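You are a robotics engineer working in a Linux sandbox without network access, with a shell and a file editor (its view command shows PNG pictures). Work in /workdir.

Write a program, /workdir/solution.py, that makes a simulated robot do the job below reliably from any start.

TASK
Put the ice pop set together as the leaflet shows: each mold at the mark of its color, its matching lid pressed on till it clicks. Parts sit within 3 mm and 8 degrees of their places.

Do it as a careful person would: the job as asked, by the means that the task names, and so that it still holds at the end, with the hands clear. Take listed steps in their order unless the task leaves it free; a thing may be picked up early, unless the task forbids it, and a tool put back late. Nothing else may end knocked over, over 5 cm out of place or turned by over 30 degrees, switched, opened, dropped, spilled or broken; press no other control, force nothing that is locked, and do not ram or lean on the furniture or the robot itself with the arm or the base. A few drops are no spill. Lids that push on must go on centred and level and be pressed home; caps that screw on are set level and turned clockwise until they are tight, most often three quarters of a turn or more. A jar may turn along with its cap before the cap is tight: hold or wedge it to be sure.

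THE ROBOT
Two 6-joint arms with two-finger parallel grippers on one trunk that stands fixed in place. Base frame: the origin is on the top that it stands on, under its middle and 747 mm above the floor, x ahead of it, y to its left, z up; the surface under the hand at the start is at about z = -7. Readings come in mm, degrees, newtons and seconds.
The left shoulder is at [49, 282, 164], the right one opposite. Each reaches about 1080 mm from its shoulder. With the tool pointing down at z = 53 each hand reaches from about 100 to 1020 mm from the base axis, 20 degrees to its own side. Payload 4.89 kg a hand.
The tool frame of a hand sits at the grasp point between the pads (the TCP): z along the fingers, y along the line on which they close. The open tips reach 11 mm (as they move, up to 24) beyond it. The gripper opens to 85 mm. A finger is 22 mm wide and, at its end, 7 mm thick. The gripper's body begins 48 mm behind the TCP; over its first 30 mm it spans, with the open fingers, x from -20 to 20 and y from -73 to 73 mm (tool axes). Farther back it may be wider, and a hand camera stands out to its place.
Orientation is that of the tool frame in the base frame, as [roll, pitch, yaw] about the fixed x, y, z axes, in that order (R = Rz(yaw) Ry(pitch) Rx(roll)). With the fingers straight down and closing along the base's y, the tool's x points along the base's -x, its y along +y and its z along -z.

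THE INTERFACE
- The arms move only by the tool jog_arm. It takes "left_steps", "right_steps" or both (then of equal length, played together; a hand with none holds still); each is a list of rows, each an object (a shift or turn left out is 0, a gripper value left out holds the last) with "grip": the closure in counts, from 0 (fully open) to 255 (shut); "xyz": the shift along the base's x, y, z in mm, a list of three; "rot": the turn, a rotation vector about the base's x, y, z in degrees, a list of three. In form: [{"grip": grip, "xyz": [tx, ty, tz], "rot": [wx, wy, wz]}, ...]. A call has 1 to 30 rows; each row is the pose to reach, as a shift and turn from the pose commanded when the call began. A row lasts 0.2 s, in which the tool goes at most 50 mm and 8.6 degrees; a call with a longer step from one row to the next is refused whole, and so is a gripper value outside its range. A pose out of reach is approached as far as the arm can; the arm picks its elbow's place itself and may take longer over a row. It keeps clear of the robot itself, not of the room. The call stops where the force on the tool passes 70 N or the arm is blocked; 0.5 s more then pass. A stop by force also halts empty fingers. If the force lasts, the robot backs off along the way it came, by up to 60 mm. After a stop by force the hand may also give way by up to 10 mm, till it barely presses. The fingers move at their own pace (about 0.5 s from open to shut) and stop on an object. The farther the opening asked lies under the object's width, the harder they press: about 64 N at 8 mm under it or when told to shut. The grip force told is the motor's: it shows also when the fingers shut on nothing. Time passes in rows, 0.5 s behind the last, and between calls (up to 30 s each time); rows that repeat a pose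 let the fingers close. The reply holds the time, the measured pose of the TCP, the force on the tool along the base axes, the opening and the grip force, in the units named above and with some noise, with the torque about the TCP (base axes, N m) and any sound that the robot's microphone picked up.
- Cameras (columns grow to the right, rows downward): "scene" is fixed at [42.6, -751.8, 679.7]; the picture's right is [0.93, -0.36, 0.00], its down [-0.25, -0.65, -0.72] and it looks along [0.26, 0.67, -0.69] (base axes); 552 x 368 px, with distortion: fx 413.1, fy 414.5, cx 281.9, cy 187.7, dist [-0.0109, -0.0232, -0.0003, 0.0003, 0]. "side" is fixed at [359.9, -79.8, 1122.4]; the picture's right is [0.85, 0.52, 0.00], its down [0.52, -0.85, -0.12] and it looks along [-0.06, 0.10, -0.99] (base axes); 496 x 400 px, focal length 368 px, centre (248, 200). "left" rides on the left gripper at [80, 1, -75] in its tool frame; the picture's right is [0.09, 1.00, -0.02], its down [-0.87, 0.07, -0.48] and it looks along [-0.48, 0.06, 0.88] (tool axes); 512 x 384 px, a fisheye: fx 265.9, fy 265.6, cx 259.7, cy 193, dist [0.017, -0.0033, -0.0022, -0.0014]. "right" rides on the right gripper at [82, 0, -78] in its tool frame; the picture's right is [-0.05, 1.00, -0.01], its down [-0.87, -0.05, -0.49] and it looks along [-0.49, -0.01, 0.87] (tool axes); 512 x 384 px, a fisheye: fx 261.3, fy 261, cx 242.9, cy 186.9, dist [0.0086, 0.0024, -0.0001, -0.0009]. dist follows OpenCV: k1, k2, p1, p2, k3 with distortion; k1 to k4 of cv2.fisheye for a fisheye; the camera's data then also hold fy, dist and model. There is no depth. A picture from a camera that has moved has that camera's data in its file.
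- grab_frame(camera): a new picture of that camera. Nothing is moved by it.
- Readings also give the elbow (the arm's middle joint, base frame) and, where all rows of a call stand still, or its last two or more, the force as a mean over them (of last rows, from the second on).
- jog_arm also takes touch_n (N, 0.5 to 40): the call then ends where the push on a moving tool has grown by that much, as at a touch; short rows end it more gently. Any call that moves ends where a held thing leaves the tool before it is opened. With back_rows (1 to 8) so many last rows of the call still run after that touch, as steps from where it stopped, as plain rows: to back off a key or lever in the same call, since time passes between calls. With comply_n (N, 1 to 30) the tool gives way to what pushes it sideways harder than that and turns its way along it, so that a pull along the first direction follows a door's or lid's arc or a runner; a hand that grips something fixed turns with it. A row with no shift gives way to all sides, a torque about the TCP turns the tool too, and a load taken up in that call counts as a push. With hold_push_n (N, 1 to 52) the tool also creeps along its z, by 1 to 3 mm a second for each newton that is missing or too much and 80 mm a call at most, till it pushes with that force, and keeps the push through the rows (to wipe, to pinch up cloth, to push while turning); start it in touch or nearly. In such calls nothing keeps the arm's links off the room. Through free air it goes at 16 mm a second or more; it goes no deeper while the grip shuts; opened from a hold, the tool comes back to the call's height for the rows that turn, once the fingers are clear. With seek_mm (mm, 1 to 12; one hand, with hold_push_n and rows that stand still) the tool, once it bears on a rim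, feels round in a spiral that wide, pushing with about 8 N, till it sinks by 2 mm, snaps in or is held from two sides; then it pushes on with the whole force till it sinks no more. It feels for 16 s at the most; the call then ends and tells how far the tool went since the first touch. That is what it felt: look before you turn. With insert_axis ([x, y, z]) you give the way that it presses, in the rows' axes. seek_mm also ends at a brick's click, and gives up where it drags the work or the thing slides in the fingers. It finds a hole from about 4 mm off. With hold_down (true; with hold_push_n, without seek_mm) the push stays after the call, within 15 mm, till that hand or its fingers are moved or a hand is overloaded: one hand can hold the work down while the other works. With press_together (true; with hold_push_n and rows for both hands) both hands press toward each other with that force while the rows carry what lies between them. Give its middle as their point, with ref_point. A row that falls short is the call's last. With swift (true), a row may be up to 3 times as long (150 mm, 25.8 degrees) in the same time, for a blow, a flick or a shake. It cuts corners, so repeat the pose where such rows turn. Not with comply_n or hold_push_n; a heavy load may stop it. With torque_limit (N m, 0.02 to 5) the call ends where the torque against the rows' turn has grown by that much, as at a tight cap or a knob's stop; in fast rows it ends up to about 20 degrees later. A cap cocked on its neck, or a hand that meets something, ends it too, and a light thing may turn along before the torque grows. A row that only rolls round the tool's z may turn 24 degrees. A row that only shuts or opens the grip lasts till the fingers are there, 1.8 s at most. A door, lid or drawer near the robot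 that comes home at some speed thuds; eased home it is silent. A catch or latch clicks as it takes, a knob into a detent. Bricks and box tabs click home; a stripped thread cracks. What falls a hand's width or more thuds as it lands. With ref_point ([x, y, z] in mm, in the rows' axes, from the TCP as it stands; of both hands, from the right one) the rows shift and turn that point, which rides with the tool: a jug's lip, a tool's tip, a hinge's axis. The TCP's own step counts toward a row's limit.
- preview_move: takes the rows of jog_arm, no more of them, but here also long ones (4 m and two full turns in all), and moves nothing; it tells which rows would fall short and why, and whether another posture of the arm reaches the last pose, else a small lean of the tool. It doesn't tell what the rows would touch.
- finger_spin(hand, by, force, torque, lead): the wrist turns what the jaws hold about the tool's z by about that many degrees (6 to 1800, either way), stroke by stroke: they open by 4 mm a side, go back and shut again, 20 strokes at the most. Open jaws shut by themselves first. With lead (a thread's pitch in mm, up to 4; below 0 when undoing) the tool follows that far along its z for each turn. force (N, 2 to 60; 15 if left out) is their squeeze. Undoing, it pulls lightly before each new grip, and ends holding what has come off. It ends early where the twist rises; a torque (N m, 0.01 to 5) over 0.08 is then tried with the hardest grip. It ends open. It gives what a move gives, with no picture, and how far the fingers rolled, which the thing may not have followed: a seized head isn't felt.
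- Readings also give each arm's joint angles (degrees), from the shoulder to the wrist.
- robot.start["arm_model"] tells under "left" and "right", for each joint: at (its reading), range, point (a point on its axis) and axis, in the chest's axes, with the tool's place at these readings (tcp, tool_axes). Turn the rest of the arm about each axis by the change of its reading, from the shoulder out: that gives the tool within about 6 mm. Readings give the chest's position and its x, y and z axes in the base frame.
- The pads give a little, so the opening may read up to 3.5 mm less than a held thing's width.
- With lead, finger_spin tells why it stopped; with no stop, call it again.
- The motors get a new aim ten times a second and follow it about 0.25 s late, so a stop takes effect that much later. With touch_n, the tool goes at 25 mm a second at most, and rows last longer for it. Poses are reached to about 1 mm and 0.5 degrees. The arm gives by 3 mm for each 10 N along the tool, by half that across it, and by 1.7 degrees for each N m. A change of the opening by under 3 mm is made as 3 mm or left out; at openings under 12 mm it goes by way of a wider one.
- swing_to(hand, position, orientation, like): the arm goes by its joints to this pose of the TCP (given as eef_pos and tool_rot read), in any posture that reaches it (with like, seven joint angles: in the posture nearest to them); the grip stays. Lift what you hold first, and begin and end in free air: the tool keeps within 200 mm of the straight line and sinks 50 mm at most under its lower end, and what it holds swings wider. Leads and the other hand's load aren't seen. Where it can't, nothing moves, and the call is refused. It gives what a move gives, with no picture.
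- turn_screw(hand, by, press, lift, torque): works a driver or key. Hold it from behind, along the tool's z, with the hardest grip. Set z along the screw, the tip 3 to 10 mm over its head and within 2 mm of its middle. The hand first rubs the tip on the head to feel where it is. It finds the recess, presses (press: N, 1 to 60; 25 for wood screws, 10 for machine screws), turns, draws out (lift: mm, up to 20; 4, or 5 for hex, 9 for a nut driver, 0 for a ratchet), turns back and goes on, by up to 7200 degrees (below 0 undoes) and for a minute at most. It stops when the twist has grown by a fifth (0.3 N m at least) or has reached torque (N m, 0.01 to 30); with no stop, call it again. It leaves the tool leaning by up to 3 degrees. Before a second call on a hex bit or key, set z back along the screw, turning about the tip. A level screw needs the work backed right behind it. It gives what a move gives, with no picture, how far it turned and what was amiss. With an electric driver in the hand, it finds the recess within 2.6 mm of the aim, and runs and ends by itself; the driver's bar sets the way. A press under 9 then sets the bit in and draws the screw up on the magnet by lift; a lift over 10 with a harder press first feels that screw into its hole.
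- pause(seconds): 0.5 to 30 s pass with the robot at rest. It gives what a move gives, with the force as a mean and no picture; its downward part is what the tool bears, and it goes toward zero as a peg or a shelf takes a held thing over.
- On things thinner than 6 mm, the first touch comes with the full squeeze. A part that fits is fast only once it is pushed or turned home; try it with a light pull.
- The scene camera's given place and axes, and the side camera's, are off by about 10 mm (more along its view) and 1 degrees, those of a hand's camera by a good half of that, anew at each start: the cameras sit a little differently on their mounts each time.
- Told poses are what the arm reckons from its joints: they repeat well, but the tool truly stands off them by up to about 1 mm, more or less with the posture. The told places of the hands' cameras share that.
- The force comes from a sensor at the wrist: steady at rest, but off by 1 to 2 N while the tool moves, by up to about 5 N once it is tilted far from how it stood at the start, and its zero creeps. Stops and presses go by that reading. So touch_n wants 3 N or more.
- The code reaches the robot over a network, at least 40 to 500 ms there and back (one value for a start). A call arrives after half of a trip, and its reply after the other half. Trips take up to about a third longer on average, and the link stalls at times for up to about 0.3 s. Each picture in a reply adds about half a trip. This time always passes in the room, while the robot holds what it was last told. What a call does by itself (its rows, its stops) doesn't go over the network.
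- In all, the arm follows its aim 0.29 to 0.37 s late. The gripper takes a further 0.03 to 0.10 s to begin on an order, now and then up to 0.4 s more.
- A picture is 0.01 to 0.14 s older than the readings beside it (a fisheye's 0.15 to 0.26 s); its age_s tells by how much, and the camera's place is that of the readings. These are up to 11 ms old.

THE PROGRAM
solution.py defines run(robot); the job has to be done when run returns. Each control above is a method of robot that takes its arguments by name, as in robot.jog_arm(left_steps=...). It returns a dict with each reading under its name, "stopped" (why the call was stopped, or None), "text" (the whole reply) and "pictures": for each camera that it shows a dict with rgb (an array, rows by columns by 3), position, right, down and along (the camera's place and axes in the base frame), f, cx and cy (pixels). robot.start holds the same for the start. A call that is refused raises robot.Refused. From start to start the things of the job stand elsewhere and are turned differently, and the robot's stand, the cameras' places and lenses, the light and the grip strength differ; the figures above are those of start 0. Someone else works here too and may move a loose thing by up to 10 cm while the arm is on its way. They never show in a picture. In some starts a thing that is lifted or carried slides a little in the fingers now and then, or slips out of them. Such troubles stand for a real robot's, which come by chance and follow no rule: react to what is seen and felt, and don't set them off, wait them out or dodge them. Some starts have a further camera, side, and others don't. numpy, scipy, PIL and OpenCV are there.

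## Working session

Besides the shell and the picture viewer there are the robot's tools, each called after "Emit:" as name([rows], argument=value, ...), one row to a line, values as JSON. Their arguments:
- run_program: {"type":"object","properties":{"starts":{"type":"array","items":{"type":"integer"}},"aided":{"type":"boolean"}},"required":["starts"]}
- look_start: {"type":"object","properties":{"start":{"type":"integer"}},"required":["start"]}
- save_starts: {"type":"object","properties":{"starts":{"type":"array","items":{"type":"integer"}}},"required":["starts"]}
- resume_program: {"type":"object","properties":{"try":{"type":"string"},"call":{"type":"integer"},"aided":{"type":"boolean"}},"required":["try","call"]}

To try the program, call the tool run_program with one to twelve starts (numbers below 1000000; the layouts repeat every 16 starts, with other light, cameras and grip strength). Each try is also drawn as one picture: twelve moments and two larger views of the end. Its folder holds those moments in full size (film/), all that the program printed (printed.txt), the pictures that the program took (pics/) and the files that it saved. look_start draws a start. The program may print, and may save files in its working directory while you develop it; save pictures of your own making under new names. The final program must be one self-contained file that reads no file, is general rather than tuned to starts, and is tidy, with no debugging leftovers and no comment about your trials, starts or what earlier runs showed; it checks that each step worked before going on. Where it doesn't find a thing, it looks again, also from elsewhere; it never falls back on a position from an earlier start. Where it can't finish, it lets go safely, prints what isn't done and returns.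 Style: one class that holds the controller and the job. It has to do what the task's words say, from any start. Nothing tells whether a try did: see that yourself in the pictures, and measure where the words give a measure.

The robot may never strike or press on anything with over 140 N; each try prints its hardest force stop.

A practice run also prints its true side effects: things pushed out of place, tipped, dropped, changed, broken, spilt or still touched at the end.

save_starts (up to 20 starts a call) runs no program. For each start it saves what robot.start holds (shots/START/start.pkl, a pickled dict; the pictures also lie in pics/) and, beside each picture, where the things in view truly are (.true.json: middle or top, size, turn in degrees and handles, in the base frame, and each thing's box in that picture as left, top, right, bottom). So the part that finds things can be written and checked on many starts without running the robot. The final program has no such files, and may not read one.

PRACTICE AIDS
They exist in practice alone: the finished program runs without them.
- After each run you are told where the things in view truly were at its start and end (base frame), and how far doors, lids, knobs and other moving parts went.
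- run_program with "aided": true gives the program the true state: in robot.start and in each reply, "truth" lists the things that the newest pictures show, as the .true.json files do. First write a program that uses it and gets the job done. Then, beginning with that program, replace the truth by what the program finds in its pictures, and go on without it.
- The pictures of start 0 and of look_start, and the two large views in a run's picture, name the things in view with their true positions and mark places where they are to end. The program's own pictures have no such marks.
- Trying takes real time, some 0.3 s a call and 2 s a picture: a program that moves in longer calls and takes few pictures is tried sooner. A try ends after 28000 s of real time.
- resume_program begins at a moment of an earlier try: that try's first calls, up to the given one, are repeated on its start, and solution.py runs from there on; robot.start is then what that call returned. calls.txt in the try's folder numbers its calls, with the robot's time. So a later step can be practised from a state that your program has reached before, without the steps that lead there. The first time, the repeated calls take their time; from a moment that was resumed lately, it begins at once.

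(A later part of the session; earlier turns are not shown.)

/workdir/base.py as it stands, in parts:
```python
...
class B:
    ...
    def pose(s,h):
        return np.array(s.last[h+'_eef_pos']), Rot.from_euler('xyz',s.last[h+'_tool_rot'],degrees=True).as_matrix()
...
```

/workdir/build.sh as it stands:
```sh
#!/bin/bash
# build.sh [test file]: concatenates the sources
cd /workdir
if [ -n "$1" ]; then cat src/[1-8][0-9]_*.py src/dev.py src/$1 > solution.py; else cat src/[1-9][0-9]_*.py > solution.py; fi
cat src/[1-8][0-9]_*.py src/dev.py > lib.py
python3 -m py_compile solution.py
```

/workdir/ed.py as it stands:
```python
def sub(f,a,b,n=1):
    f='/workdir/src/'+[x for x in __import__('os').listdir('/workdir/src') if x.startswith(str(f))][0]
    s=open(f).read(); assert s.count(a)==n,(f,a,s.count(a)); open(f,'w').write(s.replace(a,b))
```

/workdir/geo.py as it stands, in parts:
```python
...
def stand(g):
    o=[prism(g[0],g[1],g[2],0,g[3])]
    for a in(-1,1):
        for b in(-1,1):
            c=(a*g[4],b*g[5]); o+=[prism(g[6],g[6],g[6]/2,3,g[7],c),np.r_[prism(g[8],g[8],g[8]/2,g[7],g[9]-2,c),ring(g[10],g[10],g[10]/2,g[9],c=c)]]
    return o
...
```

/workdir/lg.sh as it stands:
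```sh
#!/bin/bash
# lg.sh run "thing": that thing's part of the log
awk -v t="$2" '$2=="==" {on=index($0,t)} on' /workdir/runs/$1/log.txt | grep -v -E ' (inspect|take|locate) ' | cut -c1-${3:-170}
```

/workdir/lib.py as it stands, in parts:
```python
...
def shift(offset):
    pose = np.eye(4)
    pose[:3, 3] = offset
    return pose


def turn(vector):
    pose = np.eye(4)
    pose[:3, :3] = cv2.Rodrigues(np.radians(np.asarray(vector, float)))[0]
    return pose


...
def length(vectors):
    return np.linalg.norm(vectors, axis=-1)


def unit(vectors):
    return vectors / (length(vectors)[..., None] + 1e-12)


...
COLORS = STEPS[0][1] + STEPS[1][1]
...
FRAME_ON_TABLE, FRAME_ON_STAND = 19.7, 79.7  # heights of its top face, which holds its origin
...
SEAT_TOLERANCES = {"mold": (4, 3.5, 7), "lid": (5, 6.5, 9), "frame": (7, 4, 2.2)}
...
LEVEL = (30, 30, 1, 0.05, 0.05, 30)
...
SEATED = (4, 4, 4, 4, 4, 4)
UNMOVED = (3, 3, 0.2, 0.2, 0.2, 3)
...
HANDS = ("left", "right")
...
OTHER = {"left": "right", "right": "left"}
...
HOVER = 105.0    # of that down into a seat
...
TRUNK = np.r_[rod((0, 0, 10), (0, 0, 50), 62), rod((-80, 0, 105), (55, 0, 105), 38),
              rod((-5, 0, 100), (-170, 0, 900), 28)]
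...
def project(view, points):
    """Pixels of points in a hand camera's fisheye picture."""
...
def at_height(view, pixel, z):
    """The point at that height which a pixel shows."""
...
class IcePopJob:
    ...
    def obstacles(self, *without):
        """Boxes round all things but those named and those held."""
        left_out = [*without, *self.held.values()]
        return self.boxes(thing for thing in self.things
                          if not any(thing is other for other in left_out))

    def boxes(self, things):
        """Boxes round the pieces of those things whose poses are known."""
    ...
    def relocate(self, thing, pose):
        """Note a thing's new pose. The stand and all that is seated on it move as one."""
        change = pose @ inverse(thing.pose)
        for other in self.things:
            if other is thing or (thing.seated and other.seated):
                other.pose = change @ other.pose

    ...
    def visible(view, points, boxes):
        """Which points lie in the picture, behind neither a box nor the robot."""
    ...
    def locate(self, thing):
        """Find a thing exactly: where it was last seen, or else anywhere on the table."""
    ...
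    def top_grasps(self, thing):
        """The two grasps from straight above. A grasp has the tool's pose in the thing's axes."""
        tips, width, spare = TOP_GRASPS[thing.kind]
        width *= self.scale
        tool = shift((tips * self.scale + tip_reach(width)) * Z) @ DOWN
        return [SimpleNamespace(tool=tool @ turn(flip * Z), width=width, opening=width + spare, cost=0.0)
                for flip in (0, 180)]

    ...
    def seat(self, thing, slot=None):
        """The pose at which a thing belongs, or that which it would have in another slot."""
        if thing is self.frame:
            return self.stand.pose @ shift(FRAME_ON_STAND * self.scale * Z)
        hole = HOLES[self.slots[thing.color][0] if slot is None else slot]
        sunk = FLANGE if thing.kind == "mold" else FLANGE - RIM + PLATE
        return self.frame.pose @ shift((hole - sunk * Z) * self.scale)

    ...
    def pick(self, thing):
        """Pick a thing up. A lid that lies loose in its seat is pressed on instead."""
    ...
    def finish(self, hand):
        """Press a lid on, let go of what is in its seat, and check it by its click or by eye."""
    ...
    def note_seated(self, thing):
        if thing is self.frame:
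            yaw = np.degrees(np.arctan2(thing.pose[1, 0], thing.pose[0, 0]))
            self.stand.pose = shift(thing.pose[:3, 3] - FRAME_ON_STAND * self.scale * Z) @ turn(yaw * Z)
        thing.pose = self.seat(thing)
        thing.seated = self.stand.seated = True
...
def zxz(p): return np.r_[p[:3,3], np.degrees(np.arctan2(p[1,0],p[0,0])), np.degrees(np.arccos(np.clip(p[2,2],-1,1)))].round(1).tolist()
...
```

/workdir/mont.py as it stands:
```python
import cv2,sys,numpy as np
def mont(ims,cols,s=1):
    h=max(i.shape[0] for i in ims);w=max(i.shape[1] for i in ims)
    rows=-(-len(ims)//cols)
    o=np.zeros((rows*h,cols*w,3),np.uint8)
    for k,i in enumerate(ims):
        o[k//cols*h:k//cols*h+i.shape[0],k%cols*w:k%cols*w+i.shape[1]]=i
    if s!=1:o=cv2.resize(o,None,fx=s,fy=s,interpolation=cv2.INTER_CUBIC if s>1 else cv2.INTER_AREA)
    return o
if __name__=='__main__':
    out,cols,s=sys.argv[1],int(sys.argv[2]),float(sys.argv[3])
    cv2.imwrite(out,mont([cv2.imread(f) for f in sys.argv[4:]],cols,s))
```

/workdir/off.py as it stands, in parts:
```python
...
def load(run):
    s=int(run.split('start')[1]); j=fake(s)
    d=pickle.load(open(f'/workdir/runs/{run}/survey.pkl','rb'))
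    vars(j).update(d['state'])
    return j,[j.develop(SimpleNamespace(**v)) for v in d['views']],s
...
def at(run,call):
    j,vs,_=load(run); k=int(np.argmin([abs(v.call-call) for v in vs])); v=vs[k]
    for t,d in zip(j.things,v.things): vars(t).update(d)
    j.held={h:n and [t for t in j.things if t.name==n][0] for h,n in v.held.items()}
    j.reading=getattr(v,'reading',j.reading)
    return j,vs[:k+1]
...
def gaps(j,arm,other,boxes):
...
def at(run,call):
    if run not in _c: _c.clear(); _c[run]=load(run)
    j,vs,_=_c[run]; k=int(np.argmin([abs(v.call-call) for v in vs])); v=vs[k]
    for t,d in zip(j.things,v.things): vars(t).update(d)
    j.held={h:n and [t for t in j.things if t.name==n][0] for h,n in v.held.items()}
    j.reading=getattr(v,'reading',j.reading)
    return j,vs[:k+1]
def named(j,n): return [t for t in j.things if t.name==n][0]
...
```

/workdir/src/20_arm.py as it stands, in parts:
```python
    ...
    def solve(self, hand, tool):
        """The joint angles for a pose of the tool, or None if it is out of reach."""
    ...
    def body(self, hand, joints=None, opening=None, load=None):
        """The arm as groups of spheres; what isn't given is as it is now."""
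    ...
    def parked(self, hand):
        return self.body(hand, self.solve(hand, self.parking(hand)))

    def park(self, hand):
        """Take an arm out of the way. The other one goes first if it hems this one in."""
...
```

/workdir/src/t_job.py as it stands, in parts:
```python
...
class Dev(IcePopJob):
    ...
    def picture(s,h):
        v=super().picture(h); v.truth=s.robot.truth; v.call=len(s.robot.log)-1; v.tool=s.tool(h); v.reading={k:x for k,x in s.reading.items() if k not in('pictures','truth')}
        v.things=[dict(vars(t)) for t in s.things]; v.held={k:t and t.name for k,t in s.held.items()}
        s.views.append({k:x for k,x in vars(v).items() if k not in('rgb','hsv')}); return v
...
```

Emit:
run_program(starts=[5,6,20,24,26,27,28,30,31], aided=true)

```text
start 5: the program ran to its end; ended at 1808 s after 834 calls; force stops 0; side effects: none; picture: runs/014_start5/film.png
truly, at the start (base frame, mm): ice pop stand middle [310.0, 87.0, 37.0], turned -92.0 degrees; mold frame middle [483.0, 72.0, 21.0], turned -94.0 degrees; ice pop mold middle [359.0, 349.0, 16.0], turned -95.0 degrees; ice pop mold middle [285.0, 274.0, 16.0], turned -84.0 degrees; ice pop mold middle [468.0, 489.0, 16.0], turned -63.0 degrees; ice pop mold middle [321.0, 452.0, 16.0], turned -67.0 degrees; ice pop mold middle [486.0, 248.0, 16.0], turned -92.0 degrees; ice pop mold middle [478.0, 376.0, 16.0], turned -56.0 degrees; stick lid middle [392.0, -347.0, 60.0], turned 96.0 degrees; stick lid middle [447.0, -123.0, 20.0], turned 140.0 degrees; stick lid middle [168.0, -133.0, 20.0], turned 17.0 degrees; stick lid middle [199.0, -324.0, 20.0], turned 30.0 degrees; stick lid middle [456.0, -339.0, 60.0], turned 96.0 degrees; stick lid middle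 [266.0, -118.0, 20.0], turned -102.0 degrees; drying block middle [387.0, -301.0, 30.0], turned -84.0 degrees; ice pop set leaflet middle [707.0, 44.0, 141.0], turned -92.0 degrees
truly, at the end (base frame, mm): ice pop stand middle [310.0, 88.0, 37.0], turned -92.0 degrees; mold frame middle [310.0, 87.0, 83.0], turned 88.0 degrees; ice pop mold middle [342.0, 14.0, 57.0], turned 88.0 degrees; ice pop mold middle [343.0, 86.0, 57.0], turned 88.0 degrees; ice pop mold middle [345.0, 159.0, 57.0], turned 88.0 degrees; ice pop mold middle [273.0, 16.0, 57.0], turned 88.0 degrees; ice pop mold middle [277.0, 89.0, 57.0], turned 88.0 degrees; ice pop mold middle [279.0, 161.0, 57.0], turned 89.0 degrees; stick lid middle [342.0, 14.0, 95.0], turned 87.0 degrees; stick lid middle [343.0, 86.0, 95.0], turned -92.0 degrees; stick lid middle [345.0, 159.0, 95.0], turned -92.0 degrees; stick lid middle [273.0, 16.0, 95.0], turned -93.0 degrees; stick lid middle [277.0, 89.0, 95.0], turned 89.0 degrees; stick lid middle [279.0, 161.0, 95.0], turned -92.0 degrees; drying block middle [387.0, -301.0, 30.0], turned -84.0 degrees
The set is put together.

start 6: the program ran to its end; ended at 1664 s after 780 calls; force stops 0; side effects: none; picture: runs/014_start6/film.png
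truly, at the start (base frame, mm): ice pop stand middle [231.0, 14.0, 35.0], turned 162.0 degrees; mold frame middle [462.0, 32.0, 20.0], turned -91.0 degrees; ice pop mold middle [393.0, 286.0, 15.0], turned -83.0 degrees; ice pop mold middle [218.0, 215.0, 15.0], turned -101.0 degrees; ice pop mold middle [342.0, 210.0, 15.0], turned 88.0 degrees; ice pop mold middle [293.0, 423.0, 15.0], turned -84.0 degrees; ice pop mold middle [460.0, 392.0, 15.0], turned 81.0 degrees; ice pop mold middle [214.0, 326.0, 15.0], turned -82.0 degrees; stick lid middle [232.0, -349.0, 57.0], turned 94.0 degrees; stick lid middle [454.0, -231.0, 18.0], turned 143.0 degrees; stick lid middle [273.0, -177.0, 18.0], turned 18.0 degrees; stick lid middle [171.0, -344.0, 57.0], turned -101.0 degrees; stick lid middle [431.0, -366.0, 18.0], turned -25.0 degrees; stick lid middle [239.0, -261.0, 57.0], turned -87.0 degrees; ice pop set leaflet middle [687.0, 3.0, 141.0], turned -90.0 degrees
truly, at the end (base frame, mm): ice pop stand middle [231.0, 14.0, 35.0], turned 163.0 degrees; mold frame middle [232.0, 14.0, 79.0], turned -17.0 degrees; ice pop mold middle [156.0, 5.0, 54.0], turned 163.0 degrees; ice pop mold middle [221.0, -17.0, 54.0], turned -17.0 degrees; ice pop mold middle [288.0, -37.0, 54.0], turned -17.0 degrees; ice pop mold middle [174.0, 65.0, 54.0], turned -17.0 degrees; ice pop mold middle [241.0, 45.0, 54.0], turned -17.0 degrees; ice pop mold middle [307.0, 25.0, 54.0], turned 163.0 degrees; stick lid middle [156.0, 5.0, 90.0], turned -16.0 degrees; stick lid middle [221.0, -17.0, 90.0], turned -17.0 degrees; stick lid middle [288.0, -37.0, 90.0], turned -17.0 degrees; stick lid middle [174.0, 65.0, 90.0], turned 163.0 degrees; stick lid middle [241.0, 45.0, 90.0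], turned -17.0 degrees; stick lid middle [307.0, 25.0, 90.0], turned 163.0 degrees
not seated red lid
The set is put together.

start 20: the program ran to its end; ended at 1802 s after 848 calls; force stops 0; side effects: none; picture: runs/014_start20/film.png
truly, at the start (base frame, mm): ice pop stand middle [235.0, 27.0, 31.0], turned 86.0 degrees; mold frame middle [453.0, 14.0, 15.0], turned -96.0 degrees; ice pop mold middle [528.0, 213.0, 10.0], turned -77.0 degrees; ice pop mold middle [366.0, 246.0, 10.0], turned 107.0 degrees; ice pop mold middle [339.0, 478.0, 10.0], turned -84.0 degrees; ice pop mold middle [431.0, 356.0, 10.0], turned -59.0 degrees; ice pop mold middle [257.0, 224.0, 10.0], turned 89.0 degrees; ice pop mold middle [256.0, 352.0, 10.0], turned -83.0 degrees; stick lid middle [250.0, -376.0, 14.0], turned -75.0 degrees; stick lid middle [483.0, -265.0, 14.0], turned -69.0 degrees; stick lid middle [173.0, -154.0, 14.0], turned 160.0 degrees; stick lid middle [74.0, -250.0, 14.0], turned 89.0 degrees; stick lid middle [405.0, -325.0, 14.0], turned -55.0 degrees; stick lid middle [306.0, -173.0, 52.0], turned 72.0 degrees; drying block middle [293.0, -214.0, 24.0], turned -108.0 degrees; ice pop set leaflet middle [666.0, -6.0, 122.0], turned -100.0 degrees
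truly, at the end (base frame, mm): ice pop stand middle [234.0, 26.0, 31.0], turned 81.0 degrees; mold frame middle [234.0, 27.0, 74.0], turned -99.0 degrees; ice pop mold middle [213.0, 100.0, 49.0], turned 81.0 degrees; ice pop mold middle [204.0, 32.0, 49.0], turned 81.0 degrees; ice pop mold middle [194.0, -36.0, 49.0], turned 81.0 degrees; ice pop mold middle [276.0, 89.0, 49.0], turned 81.0 degrees; ice pop mold middle [266.0, 22.0, 49.0], turned 81.0 degrees; ice pop mold middle [255.0, -45.0, 49.0], turned 81.0 degrees; stick lid middle [213.0, 100.0, 85.0], turned 81.0 degrees; stick lid middle [204.0, 32.0, 85.0], turned -99.0 degrees; stick lid middle [194.0, -36.0, 85.0], turned -99.0 degrees; stick lid middle [276.0, 89.0, 85.0], turned -99.0 degrees; stick lid middle [266.0, 22.0, 85.0], turned -99.0 degrees; stick lid middle [255.0, -45.0, 85.0], turned 82.0 degrees
red lid: the red lid has slid in the right hand
The set is put together.

start 24: the program ran to its end; ended at 1421 s after 772 calls; force stops 0; side effects: none; picture: runs/014_start24/film.png
truly, at the start (base frame, mm): ice pop stand middle [289.0, 29.0, 25.0], turned -12.0 degrees; mold frame middle [514.0, -13.0, 10.0], turned -89.0 degrees; ice pop mold middle [250.0, 427.0, 5.0], turned -114.0 degrees; ice pop mold middle [264.0, 218.0, 5.0], turned -82.0 degrees; ice pop mold middle [521.0, 149.0, 5.0], turned -85.0 degrees; ice pop mold middle [499.0, 428.0, 5.0], turned -81.0 degrees; ice pop mold middle [568.0, 245.0, 5.0], turned -108.0 degrees; ice pop mold middle [380.0, 254.0, 5.0], turned -91.0 degrees; stick lid middle [476.0, -422.0, 9.0], turned -144.0 degrees; stick lid middle [457.0, -204.0, 45.0], turned 53.0 degrees; stick lid middle [79.0,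 -132.0, 9.0], turned -71.0 degrees; stick lid middle [190.0, -375.0, 9.0], turned -158.0 degrees; stick lid middle [506.0, -235.0, 45.0], turned 58.0 degrees; stick lid middle [463.0, -305.0, 45.0], turned -122.0 degrees; ice pop set leaflet middle [703.0, -27.0, 131.0], turned -92.0 degrees; drying block middle [435.0, -239.0, 18.0], turned -122.0 degrees
truly, at the end (base frame, mm): ice pop stand middle [289.0, 29.0, 25.0], turned -13.0 degrees; mold frame middle [290.0, 29.0, 66.0], turned -13.0 degrees; ice pop mold middle [219.0, 15.0, 42.0], turned -13.0 degrees; ice pop mold middle [283.0, 0.0, 42.0], turned -13.0 degrees; ice pop mold middle [347.0, -14.0, 42.0], turned -12.0 degrees; ice pop mold middle [232.0, 74.0, 42.0], turned -12.0 degrees; ice pop mold middle [297.0, 59.0, 42.0], turned -12.0 degrees; ice pop mold middle [361.0, 45.0, 42.0], turned -12.0 degrees; stick lid middle [219.0, 15.0, 77.0], turned -12.0 degrees; stick lid middle [283.0, 0.0, 77.0], turned -13.0 degrees; stick lid middle [347.0, -14.0, 77.0], turned -13.0 degrees; stick lid middle [232.0, 74.0, 77.0], turned -12.0 degrees; stick lid middle [297.0, 59.0, 77.0], turned -12.0 degrees; stick lid middle [361.0, 45.0, 77.0], turned 169.0 degrees
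The set is put together.

start 26: the program ran to its end; ended at 1556 s after 850 calls; force stops 0; side effects: none; picture: runs/014_start26/film.png
truly, at the start (base frame, mm): ice pop stand middle [269.0, -60.0, 24.0], turned -102.0 degrees; mold frame middle [492.0, -84.0, 9.0], turned -100.0 degrees; ice pop mold middle [418.0, 242.0, 5.0], turned -102.0 degrees; ice pop mold middle [451.0, 350.0, 5.0], turned -101.0 degrees; ice pop mold middle [325.0, 365.0, 5.0], turned -59.0 degrees; ice pop mold middle [457.0, 161.0, 5.0], turned 91.0 degrees; ice pop mold middle [172.0, 195.0, 5.0], turned 70.0 degrees; ice pop mold middle [280.0, 204.0, 5.0], turned -85.0 degrees; stick lid middle [390.0, -508.0, 8.0], turned 44.0 degrees; stick lid middle [429.0, -280.0, 8.0], turned -5.0 degrees; stick lid middle [213.0, -229.0, 8.0], turned 71.0 degrees; stick lid middle [306.0, -326.0, 44.0], turned 83.0 degrees; stick lid middle [583.0, -338.0, 8.0], turned 136.0 degrees; stick lid middle [254.0, -412.0, 44.0], turned -73.0 degrees; ice pop set leaflet middle [689.0, -54.0, 123.0], turned -96.0 degrees; drying block middle [309.0, -367.0, 18.0], turned -86.0 degrees
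truly, at the end (base frame, mm): ice pop stand middle [268.0, -61.0, 24.0], turned -102.0 degrees; mold frame middle [269.0, -61.0, 65.0], turned 78.0 degrees; ice pop mold middle [284.0, -131.0, 42.0], turned 78.0 degrees; ice pop mold middle [298.0, -68.0, 42.0], turned 78.0 degrees; ice pop mold middle [312.0, -4.0, 42.0], turned 79.0 degrees; ice pop mold middle [226.0, -118.0, 42.0], turned 78.0 degrees; ice pop mold middle [240.0, -54.0, 42.0], turned 78.0 degrees; ice pop mold middle [254.0, 9.0, 42.0], turned 78.0 degrees; stick lid middle [284.0, -131.0, 76.0], turned -102.0 degrees; stick lid middle [298.0, -68.0, 76.0], turned -101.0 degrees; stick lid middle [312.0, -4.0, 76.0], turned 79.0 degrees; stick lid middle [226.0, -118.0, 76.0], turned 78.0 degrees; stick lid middle [240.0, -54.0, 76.0], turned -102.0 degrees; stick lid middle [254.0, 9.0, 76.0], turned -102.0 degrees
The set is put together.

start 27: the program ran to its end; ended at 2342 s after 958 calls; force stops 0; side effects: none; picture: runs/014_start27/film.png
truly, at the start (base frame, mm): ice pop stand middle [204.0, -20.0, 32.0], turned -134.0 degrees; mold frame middle [458.0, -41.0, 17.0], turned -90.0 degrees; ice pop mold middle [201.0, 195.0, 12.0], turned -136.0 degrees; ice pop mold middle [417.0, 299.0, 12.0], turned -57.0 degrees; ice pop mold middle [326.0, 463.0, 12.0], turned -126.0 degrees; ice pop mold middle [448.0, 453.0, 12.0], turned -94.0 degrees; ice pop mold middle [333.0, 183.0, 12.0], turned -67.0 degrees; ice pop mold middle [287.0, 331.0, 12.0], turned -122.0 degrees; stick lid middle [334.0, -426.0, 16.0], turned -67.0 degrees; stick lid middle [339.0, -232.0, 53.0], turned -101.0 degrees; stick lid middle [161.0, -212.0, 16.0], turned 169.0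 degrees; stick lid middle [238.0, -424.0, 16.0], turned -133.0 degrees; stick lid middle [502.0, -300.0, 16.0], turned 141.0 degrees; stick lid middle [399.0, -243.0, 53.0], turned 78.0 degrees; ice pop set leaflet middle [688.0, -10.0, 122.0], turned -99.0 degrees; drying block middle [331.0, -274.0, 26.0], turned -101.0 degrees
truly, at the end (base frame, mm): ice pop stand middle [203.0, -19.0, 32.0], turned -134.0 degrees; mold frame middle [203.0, -19.0, 75.0], turned -134.0 degrees; ice pop mold middle [201.0, 195.0, 12.0], turned -136.0 degrees; ice pop mold middle [417.0, 299.0, 12.0], turned -57.0 degrees; ice pop mold middle [326.0, 463.0, 12.0], turned -126.0 degrees; ice pop mold middle [448.0, 453.0, 12.0], turned -94.0 degrees; ice pop mold middle [333.0, 183.0, 12.0], turned -67.0 degrees; ice pop mold middle [287.0, 331.0, 12.0], turned -122.0 degrees; stick lid middle [334.0, -426.0, 16.0], turned -67.0 degrees; stick lid middle [339.0, -232.0, 53.0], turned -101.0 degrees; stick lid middle [161.0, -212.0, 16.0], turned 169.0 degrees; stick lid middle [238.0, -424.0, 16.0], turned -133.0 degrees; stick lid middle [502.0, -300.0, 16.0], turned 141.0 degrees; stick lid middle [399.0, -243.0, 53.0], turned 78.0 degrees
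not seated white frame
white frame: the teal stand isn't found
white frame: the teal stand isn't found
white frame: the teal stand isn't found
white frame: the teal stand isn't found
white frame: the teal stand isn't found
white frame: the teal stand isn't found
white frame: the teal stand isn't found
white frame: the teal stand isn't found
white frame: the teal stand isn't found
white frame: the teal stand isn't found
white frame: the teal stand isn't found
white frame: the teal stand isn't found
Giving up: a step of the leaflet can't be finished
Not in place: white frame, purple mold, blue mold, green mold, yellow mold, orange mold, red mold, purple lid, blue lid, green lid, yellow lid, orange lid, red lid

start 28: the program ran to its end; ended at 1684 s after 907 calls; force stops 0; side effects: none; picture: runs/014_start28/film.png
truly, at the start (base frame, mm): ice pop stand middle [231.0, 102.0, 27.0], turned -20.0 degrees; mold frame middle [469.0, 139.0, 11.0], turned -107.0 degrees; ice pop mold middle [426.0, 351.0, 6.0], turned -103.0 degrees; ice pop mold middle [287.0, 276.0, 6.0], turned -71.0 degrees; ice pop mold middle [274.0, 425.0, 6.0], turned 62.0 degrees; ice pop mold middle [397.0, 429.0, 6.0], turned 85.0 degrees; ice pop mold middle [533.0, 433.0, 6.0], turned 84.0 degrees; ice pop mold middle [280.0, 534.0, 6.0], turned 82.0 degrees; stick lid middle [380.0, -210.0, 48.0], turned 92.0 degrees; stick lid middle [496.0, -39.0, 10.0], turned -153.0 degrees; stick lid middle [162.0, -104.0, 10.0], turned -178.0 degrees; stick lid middle [196.0, -236.0, 10.0], turned 159.0 degrees; stick lid middle [609.0, -153.0, 10.0], turned -175.0 degrees; stick lid middle [414.0, -44.0, 10.0], turned -52.0 degrees; ice pop set leaflet middle [720.0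, 173.0, 118.0], turned -90.0 degrees; drying block middle [379.0, -167.0, 20.0], turned -88.0 degrees
truly, at the end (base frame, mm): ice pop stand middle [229.0, 104.0, 27.0], turned -24.0 degrees; mold frame middle [229.0, 104.0, 70.0], turned 156.0 degrees; ice pop mold middle [305.0, 105.0, 45.0], turned -24.0 degrees; ice pop mold middle [241.0, 134.0, 45.0], turned -23.0 degrees; ice pop mold middle [179.0, 160.0, 45.0], turned 156.0 degrees; ice pop mold middle [279.0, 48.0, 45.0], turned -24.0 degrees; ice pop mold middle [217.0, 76.0, 45.0], turned -24.0 degrees; ice pop mold middle [154.0, 104.0, 45.0], turned -24.0 degrees; stick lid middle [305.0, 105.0, 81.0], turned 156.0 degrees; stick lid middle [241.0, 134.0, 81.0], turned -23.0 degrees; stick lid middle [179.0, 160.0, 81.0], turned -23.0 degrees; stick lid middle [279.0, 48.0, 81.0], turned -24.0 degrees; stick lid middle [217.0, 76.0, 81.0], turned -24.0 degrees; stick lid middle [154.0, 104.0, 81.0], turned -23.0 degrees
yellow mold: the yellow mold has slipped from the right hand
red mold: the red mold has slipped from the left hand
The set is put together.

start 30: the program ran to its end; ended at 1714 s after 790 calls; force stops 0; side effects: none; picture: runs/014_start30/film.png
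truly, at the start (base frame, mm): ice pop stand middle [194.0, -8.0, 34.0], turned 53.0 degrees; mold frame middle [468.0, -64.0, 18.0], turned -89.0 degrees; ice pop mold middle [450.0, 253.0, 13.0], turned -72.0 degrees; ice pop mold middle [244.0, 375.0, 13.0], turned -86.0 degrees; ice pop mold middle [448.0, 121.0, 13.0], turned 94.0 degrees; ice pop mold middle [585.0, 326.0, 13.0], turned -73.0 degrees; ice pop mold middle [329.0, 196.0, 13.0], turned 67.0 degrees; ice pop mold middle [210.0, 266.0, 13.0], turned -107.0 degrees; stick lid middle [336.0, -543.0, 17.0], turned 22.0 degrees; stick lid middle [562.0, -392.0, 17.0], turned -168.0 degrees; stick lid middle [328.0, -273.0, 55.0], turned 82.0 degrees; stick lid middle [244.0, -390.0, 55.0], turned -148.0 degrees; stick lid middle [445.0, -482.0, 17.0], turned -28.0 degrees; stick lid middle [267.0, -264.0, 55.0], turned 82.0 degrees; ice pop set leaflet middle [701.0, -98.0, 141.0], turned -95.0 degrees; drying block middle [322.0, -316.0, 27.0], turned -98.0 degrees
truly, at the end (base frame, mm): ice pop stand middle [193.0, -8.0, 34.0], turned 53.0 degrees; mold frame middle [193.0, -7.0, 77.0], turned -127.0 degrees; ice pop mold middle [209.0, 67.0, 52.0], turned 53.0 degrees; ice pop mold middle [168.0, 12.0, 52.0], turned 53.0 degrees; ice pop mold middle [357.0, 330.0, 13.0], turned -90.0 degrees; ice pop mold middle [260.0, 29.0, 52.0], turned 52.0 degrees; ice pop mold middle [219.0, -26.0, 52.0], turned 53.0 degrees; ice pop mold middle [177.0, -82.0, 52.0], turned 53.0 degrees; stick lid middle [336.0, -543.0, 17.0], turned 22.0 degrees; stick lid middle [562.0, -392.0, 17.0], turned -168.0 degrees; stick lid middle [328.0, -273.0, 55.0], turned 82.0 degrees; stick lid middle [244.0, -390.0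, 55.0], turned -148.0 degrees; stick lid middle [445.0, -482.0, 17.0], turned -28.0 degrees; stick lid middle [267.0, -264.0, 55.0], turned 82.0 degrees; drying block middle [322.0, -316.0, 27.0], turned -98.0 degrees
yellow mold: the yellow mold has slipped from the right hand
Giving up: a step of the leaflet can't be finished
Not in place: yellow mold, purple lid, blue lid, green lid, yellow lid, orange lid, red lid

start 31: the program ran to its end; ended at 1614 s after 867 calls; force stops 0; side effects: none; picture: runs/014_start31/film.png
truly, at the start (base frame, mm): ice pop stand middle [254.0, 4.0, 32.0], turned 0.0 degrees; mold frame middle [488.0, 29.0, 17.0], turned -95.0 degrees; ice pop mold middle [403.0, 356.0, 13.0], turned -65.0 degrees; ice pop mold middle [212.0, 234.0, 13.0], turned -60.0 degrees; ice pop mold middle [309.0, 423.0, 13.0], turned -117.0 degrees; ice pop mold middle [500.0, 452.0, 13.0], turned -66.0 degrees; ice pop mold middle [490.0, 239.0, 13.0], turned -62.0 degrees; ice pop mold middle [262.0, 330.0, 13.0], turned -85.0 degrees; stick lid middle [380.0, -430.0, 16.0], turned -103.0 degrees; stick lid middle [426.0, -157.0, 16.0], turned -80.0 degrees; stick lid middle [186.0, -218.0, 16.0], turned -67.0 degrees; stick lid middle [283.0, -367.0, 16.0], turned 18.0 degrees; stick lid middle [546.0, -321.0, 16.0], turned 120.0 degrees; stick lid middle [388.0, -230.0, 52.0], turned 87.0 degrees; drying block middle [386.0, -271.0, 26.0], turned -93.0 degrees; ice pop set leaflet middle [718.0, 36.0, 129.0], turned -90.0 degrees
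truly, at the end (base frame, mm): ice pop stand middle [255.0, 2.0, 32.0], turned -1.0 degrees; mold frame middle [255.0, 2.0, 73.0], turned -1.0 degrees; ice pop mold middle [191.0, -26.0, 49.0], turned 0.0 degrees; ice pop mold middle [255.0, -28.0, 49.0], turned -1.0 degrees; ice pop mold middle [320.0, -28.0, 49.0], turned -1.0 degrees; ice pop mold middle [191.0, 32.0, 49.0], turned 179.0 degrees; ice pop mold middle [256.0, 31.0, 49.0], turned -1.0 degrees; ice pop mold middle [320.0, 30.0, 49.0], turned 179.0 degrees; stick lid middle [191.0, -26.0, 84.0], turned 0.0 degrees; stick lid middle [255.0, -28.0, 84.0], turned 179.0 degrees; stick lid middle [320.0, -28.0, 84.0], turned -1.0 degrees; stick lid middle [191.0, 32.0, 84.0], turned 0.0 degrees; stick lid middle [256.0, 31.0, 84.0], turned 0.0 degrees; stick lid middle [320.0, 30.0, 84.0], turned 179.0 degrees
white frame: the white frame has slipped from the left hand
The set is put together.
```

```bash
cd /workdir && ./lg.sh 014_start27 "white frame" 110 | sed -n '8,18p'; ./lg.sh 014_start30 "yellow mold" 110 | grep -v fit | head -14; cat > a.py <<'EOF'
from off import *
L=open('runs/014_start30/log.txt').read()
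c=int(re.findall(r'(\d+) pick yellow mold',L)[-1]); j,vs=at('014_start30',c); t=named(j,'yellow mold'); print(zxz(j.seat(t)),j.bounds['left'])
g=j.top_grasps(t)[0]
for h in HANDS:
  for yaw in(0,180):
    for up in (0,60,HOVER):
        q=j.solve(h,shift(up*Z)@j.seat(t)@turn(yaw*Z)@g.tool); print(h,q, q is not None and gaps(j,j.body(h,q,40),j.parked(OTHER[h]),j.obstacles(t,j.frame)))
EOF
python3 a.py
```

```text
113   fit sight_seat white frame score 0.93 seen 0.77 moved 1.3 0.3 err 0.8 0.3
113   fit sight_seat white frame score 1.00 seen 0.85 moved 0.0 0.0 err 0.9 0.4
113   fit sight_seat teal stand score 0.75 seen 0.30 moved 7.6 3.1 err 5.9 3.3
121   touch set_in {'step': 2, 'touch_n': 5} [-0.1 -0.2  7.2]
121 finish right
127   fit finish teal stand score 0.94 seen 0.21 moved 9.4 0.0 err 9.0 0.1
127   fit finish white frame score 0.98 seen 0.84 moved 1.0 0.2 err 0.7 0.3
127 !! noway park left at [77.0, -17.0, 123.4, 118.1, 107.7, 56.6] other [52.0, -6.0, 122.9, 116.4, 89.9, 6.0]
129 !! not seated
165 sweep right
187 sweep left
311 == yellow mold
318 pick yellow mold
327   width 44.4 want 44.6 cost 5.6 72.2 [-0.5, 0.2, 0.7]
330 lay_down left
341 pick yellow mold
350   width 44.4 want 44.6 cost 5.5 75.9 [0.6, 0.3, 0.8]
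353 lay_down right
363 pick yellow mold
372   width 44.4 want 44.6 cost 5.7 78.9 [0.9, 0.1, -0.1]
375 lay_down right
385 pick yellow mold
394   width 44.4 want 44.6 cost 5.7 78.7 [-0.2, -0.2, 1.2]
397 lay_down right
407 pick yellow mold
[126.5, -42.6, 8.8, 52.8, 0.0] (array([330., 552.,   0.]), array([0.09, 1.  , 0.  ]))
left [ 65.17   5.15 122.69 127.82  90.01 117.95] {'box': 15, 'trunk': -1}
left [ 65.17   0.09 117.61 117.68  90.01 117.95] {'box': 54, 'trunk': 29}
left [ 65.17  -2.65 113.06 110.4   90.01 117.95] {'trunk': 62}
left [ 65.17   5.15 122.69 127.82  90.01 -62.05] {'box': 15, 'trunk': -1}
left [ 65.17   0.09 117.61 117.68  90.01 -62.05] {'box': 54, 'trunk': 29}
left [ 65.17  -2.65 113.06 110.4   90.01 -62.05] {'trunk': 62}
right [ 59.56  -6.98 134.56 127.6   90.     6.78] {'box': 15, 'trunk': -1}
right [ 59.56 -12.69 128.69 116.02  90.     6.78] {'box': 54, 'trunk': 29}
right [ 59.56 -15.51 123.6  108.11  90.     6.78] {'trunk': 62}
right None False
right None False
right None False
```

```bash
cd /workdir && python3 - <<'EOF'
from ed import sub
sub(60,'''        if thing.kind != "lid":
            views = [self.picture(each) for each in HANDS]
            below = self.fit(base, base.pose, views, LEVEL, 12)
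            if below.score < 0.6:
                self.locate(base)
                return
            self.relocate(base, below.pose)
            fit = self.fit(thing, thing.pose, views, SEATED)
            thing.pose = fit.pose
            if fit.score > 0.5 and self.at_seat(thing):
                self.note_seated(thing)
        elif thing.clicked:
            self.note_seated(thing)
        self.park(OTHER[hand])

    def at_seat(self, thing):
''','''        if thing.clicked:
            self.note_seated(thing)
        elif thing.kind != "lid":
            views = [self.picture(each) for each in HANDS]
            fit = self.fit(thing, thing.pose, views, SEATED)
            if fit.score > 0.5:
                thing.pose = fit.pose
                self.check_seated(thing, views)
        self.park(OTHER[hand])

    def check_seated(self, thing, views):
        """Note a thing as seated if the views also show what bears it in the right place."""
        if self.at_seat(thing, leeway=3):
            base = self.base(thing)
            guess = self.beneath(thing.pose) if thing is self.frame else base.pose
            fit = self.fit(base, guess, views, UNMOVED)
            if fit.score > 0.6:
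                self.relocate(base, fit.pose)
            elif thing is self.frame:
                return
            else:
                self.locate(base)
            if self.at_seat(thing):
                self.note_seated(thing)

    def beneath(self, pose):
        """The stand's pose if the frame sits on it at this pose."""
        yaw = np.degrees(np.arctan2(pose[1, 0], pose[0, 0]))
        return shift(pose[:3, 3] - FRAME_ON_STAND * self.scale * Z) @ turn(yaw * Z)

    def at_seat(self, thing, leeway=1):
''')
sub(60,"aside, above, angle = SEAT_TOLERANCES[thing.kind]","aside, above, angle = np.multiply(SEAT_TOLERANCES[thing.kind], leeway)")
sub(60,'''            yaw = np.degrees(np.arctan2(thing.pose[1, 0], thing.pose[0, 0]))
            self.stand.pose = shift(thing.pose[:3, 3] - FRAME_ON_STAND * self.scale * Z) @ turn(yaw * Z)
''','''            self.stand.pose = self.beneath(thing.pose)
''')
sub(60,'''        thing, base = self.held[hand], self.base(self.held[hand])
        if thing.kind == "lid" and self.tool''','''        thing = self.held[hand]
        if thing.kind == "lid" and self.tool''')
sub(60,"        if self.at_seat(thing):\n            self.finish(hand)","        if thing.kind == \"lid\" and self.at_seat(thing):\n            self.finish(hand)")
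sub(60,"        fit = self.fit(base, base.pose, views, LEVEL)\n","        fit = self.fit(base, base.pose, views, UNMOVED)\n")
sub(70,'''        self.locate(thing)
        if thing is self.frame:
            self.locate(self.stand)
        if thing.clicked or (thing.kind != "lid" and self.at_seat(thing)):
            self.note_seated(thing)
        else:
            self.pick(thing)
''','''        if thing.clicked:
            self.note_seated(thing)
            return
        views = self.locate(thing)
        if thing is self.frame and (self.stand.pose is None or thing.pose[2, 3] < self.table + 30):
            self.locate(self.stand)
        elif thing.kind != "lid":
            self.check_seated(thing, views)
        if not thing.seated:
            self.pick(thing)
''')
sub(40,'''                    self.relocate(thing, fit.pose)
                    return
''','''                    self.relocate(thing, fit.pose)
                    return views
''')
sub(40,'''"""Find a thing exactly: where it was last seen, or else anywhere on the table."""''','''"""Find a thing where it was last seen, or else anywhere. Returns close views of it."""''')
sub(40,'''                    sure = fit.seen > 0.7 and fit.score > 0.85
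''','''                    elif color not in COLORS:
                        claims.append((0.0, thing, thing.pose))
                    sure = fit.seen > 0.7 and fit.score > 0.85
''')
EOF
./build.sh t_job.py; cat > a.py <<'EOF'
from off import *
C=[]
for r in ('014_start30','014_start24','014_start27'):
    j,vs,_=load(r)
    for v in vs:
        P=np.array([[0,0,0],[90,0,110],[-90,0,110],[0,0,160.]])
        if j.visible(SimpleNamespace(**{**vars(v),'robot':v.robot[:-len(TRUNK)]}),P,j.boxes([])).all(): C.append((length(v.pose[:3,3]-P[1]),r,v))
C.sort(key=lambda c:c[0]); S=[]
for d,r,v in C:
    u=unit(v.pose[:3,3]-[30,0,100])
    if all(u@w<.85 for w,_ in S): S.append((u,v)); print(r,v.call,v.pose[:3,3])
pickle.dump([v for _,v in S[:6]],open('v/trunk.pkl','wb'))
EOF
python3 a.py; cat > b.py <<'EOF'
from off import *
ims=[]
for v in pickle.load(open('v/trunk.pkl','rb')):
    s=3; im=cv2.resize(np.ascontiguousarray((255*(v.raw[...,::-1]/255.)**.6).astype(np.uint8)),None,fx=s,fy=s,interpolation=cv2.INTER_CUBIC)
    m=np.zeros(im.shape[:2],np.uint8); D=unit(np.random.default_rng(0).normal(size=(600,3)))
    for sp in TRUNK[TRUNK[:,2]<260]: cv2.fillConvexPoly(m,cv2.convexHull(((project(v,sp[:3]+sp[3]*D)+.5)*s).astype(np.int32)),1)
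    cv2.drawContours(im,cv2.findContours(m,cv2.RETR_LIST,1)[0],-1,(255,0,255),1)
    c=(project(v,np.array([10,0,70.]))*s).astype(int); x=np.clip(c[0]-270,0,im.shape[1]-540); y=np.clip(c[1]-240,0,im.shape[0]-480)
    im=im[y:y+480,x:x+540].copy(); cv2.putText(im,'%s %d %d'%(v.pose[:3,3].round(),x,y),(3,14),0,.5,(0,255,255)); ims.append(im)
cv2.imwrite('v/a.png',mont(ims,3))
EOF
python3 b.py
```

```text
Traceback (most recent call last):
  File "/workdir/a.py", line 4, in <module>
    j,vs,_=load(r)
           ~~~~^^^
  File "/workdir/off.py", line 7, in load
    s=int(run.split('start')[1]); j=fake(s)
                                    ~~~~^^^
  File "/workdir/off.py", line 4, in fake
    st=pickle.load(open(f'/workdir/shots/{s}/start.pkl','rb'))
                   ~~~~^^^^^^^^^^^^^^^^^^^^^^^^^^^^^^^^^^^^^^
FileNotFoundError: [Errno 2] No such file or directory: '/workdir/shots/24/start.pkl'
Traceback (most recent call last):
  File "/workdir/b.py", line 3, in <module>
    for v in pickle.load(open('v/trunk.pkl','rb')):
                         ~~~~^^^^^^^^^^^^^^^^^^^^
FileNotFoundError: [Errno 2] No such file or directory: 'v/trunk.pkl'
```

View /workdir/v/a.png

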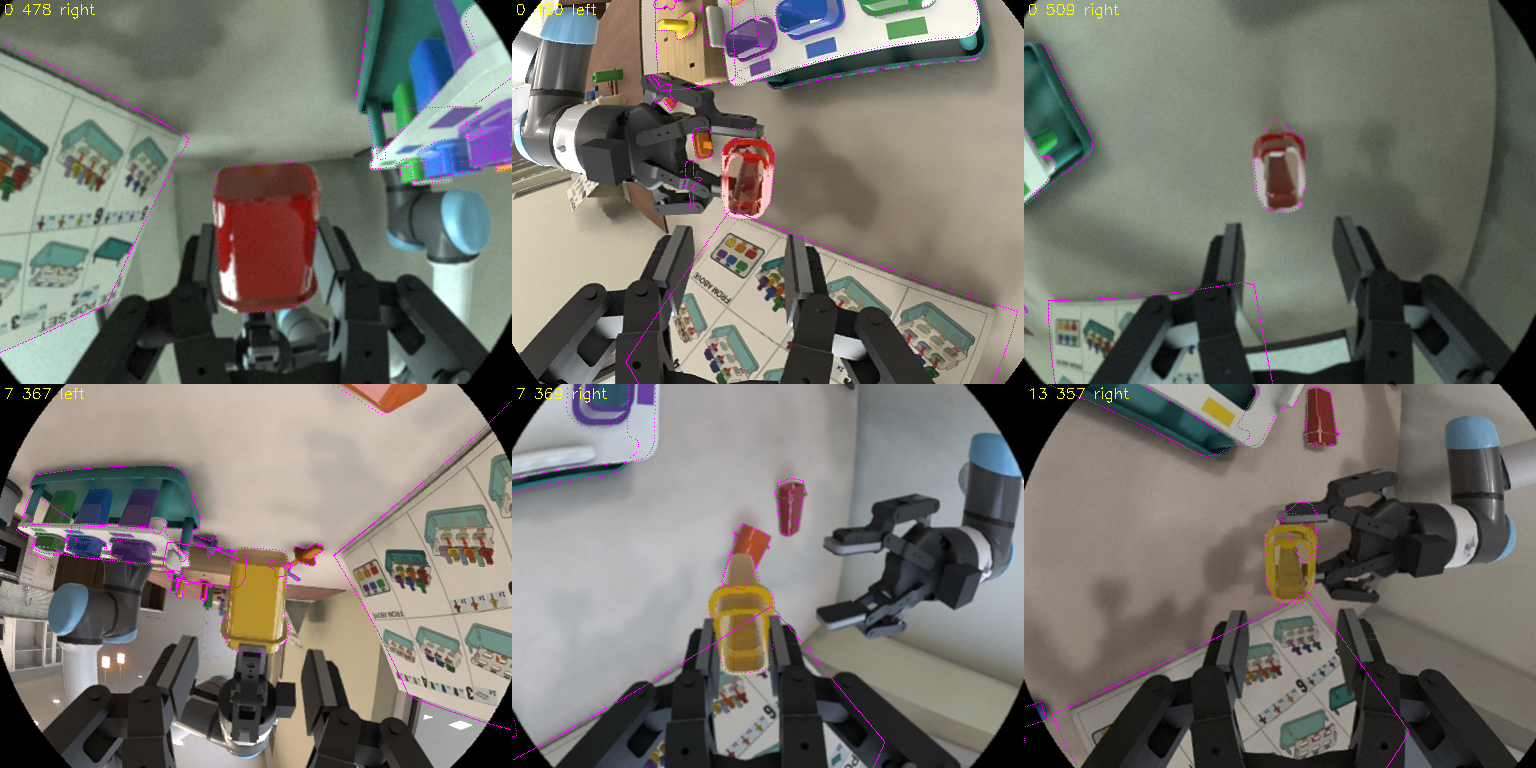

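```bash
cd /workdir && sed -i "s/s=int(run.split('start')\[1\]); j=fake(s)/s=int(run.split('start')[1]); j=fake(0)/; s/    vars(j).update(d\['state'\])/    vars(j).update(d['state']); true_poses.scale=j.scale/" off.py && python3 a.py && python3 b.py
```

```text
014_start30 185 [212.57 -22.47 254.2 ]
014_start27 680 [ 18.86  54.19 323.64]
014_start27 852 [ 11.68 -83.97 333.6 ]
014_start24 481 [269.41 220.99 331.75]
014_start24 735 [ 502.28 -129.84   82.21]
```

View /workdir/v/a.png

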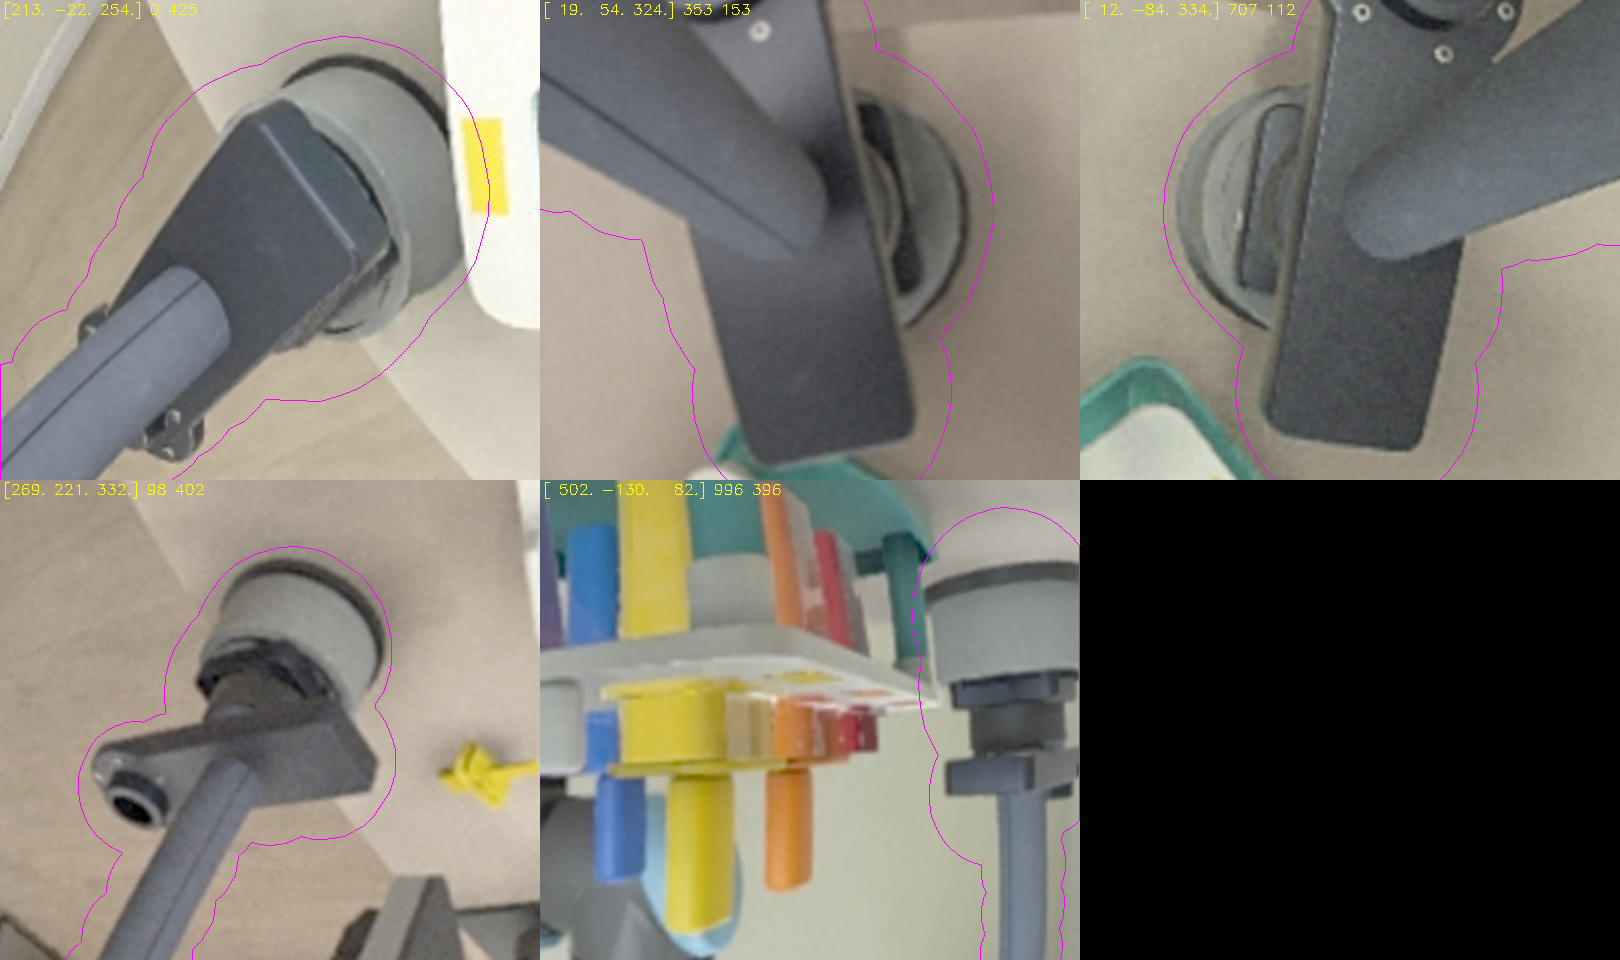

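```bash
cd /workdir && cat > a.py <<'EOF'
from off import *
V=pickle.load(open('v/trunk.pkl','rb')); O=[(0,425),(353,153),(707,112),(98,402),(996,396)]
def px(k,x,y): return (np.array([x-540*(k%3),y-480*(k//3)])+O[k])/3-.5
def tri(obs):
    r=least_squares(lambda p:np.ravel([project(V[k],p)-px(k,x,y) for k,x,y in obs]),[60,0,100.]); print(r.x,np.abs(r.fun).max().round(1))
tri([(1,745,468),(2,1272,438)]); tri([(1,920,438),(2,1422,453)])
tri([(0,277,120),(1,745,468),(2,1272,438)]); tri([(0,277,120),(1,920,438),(2,1422,453)])
for k,x,y in((1,690,220),(1,850,90),(2,1335,0),(2,1465,240),(2,1520,30)): print(at_height(V[k],px(k,x,y),110))
print(project(V[4],np.array([[70,-24,110.],[70,24,110],[70,-24,92],[0,55,0],[0,52,50]]))*3-O[4]+[540,480])
EOF
python3 a.py
```

```text
[ 70.87 -26.34 113.66] 0.7
[ 72.22  25.78 107.8 ] 1.0
[ 75.8   -7.63 102.87] 26.1
[ 73.59  23.04 101.23] 5.4
[ -3.84 -24.78 110.  ]
[-27.78  28.34 110.  ]
[-60.22 -29.43 110.  ]
[  2.14  23.17 110.  ]
[-68.41  30.53 110.  ]
[[1027.94  799.58]
 [ 945.61  802.61]
 [1027.57  762.13]
 [ 926.55  613.07]
 [ 937.88  694.71]]
```

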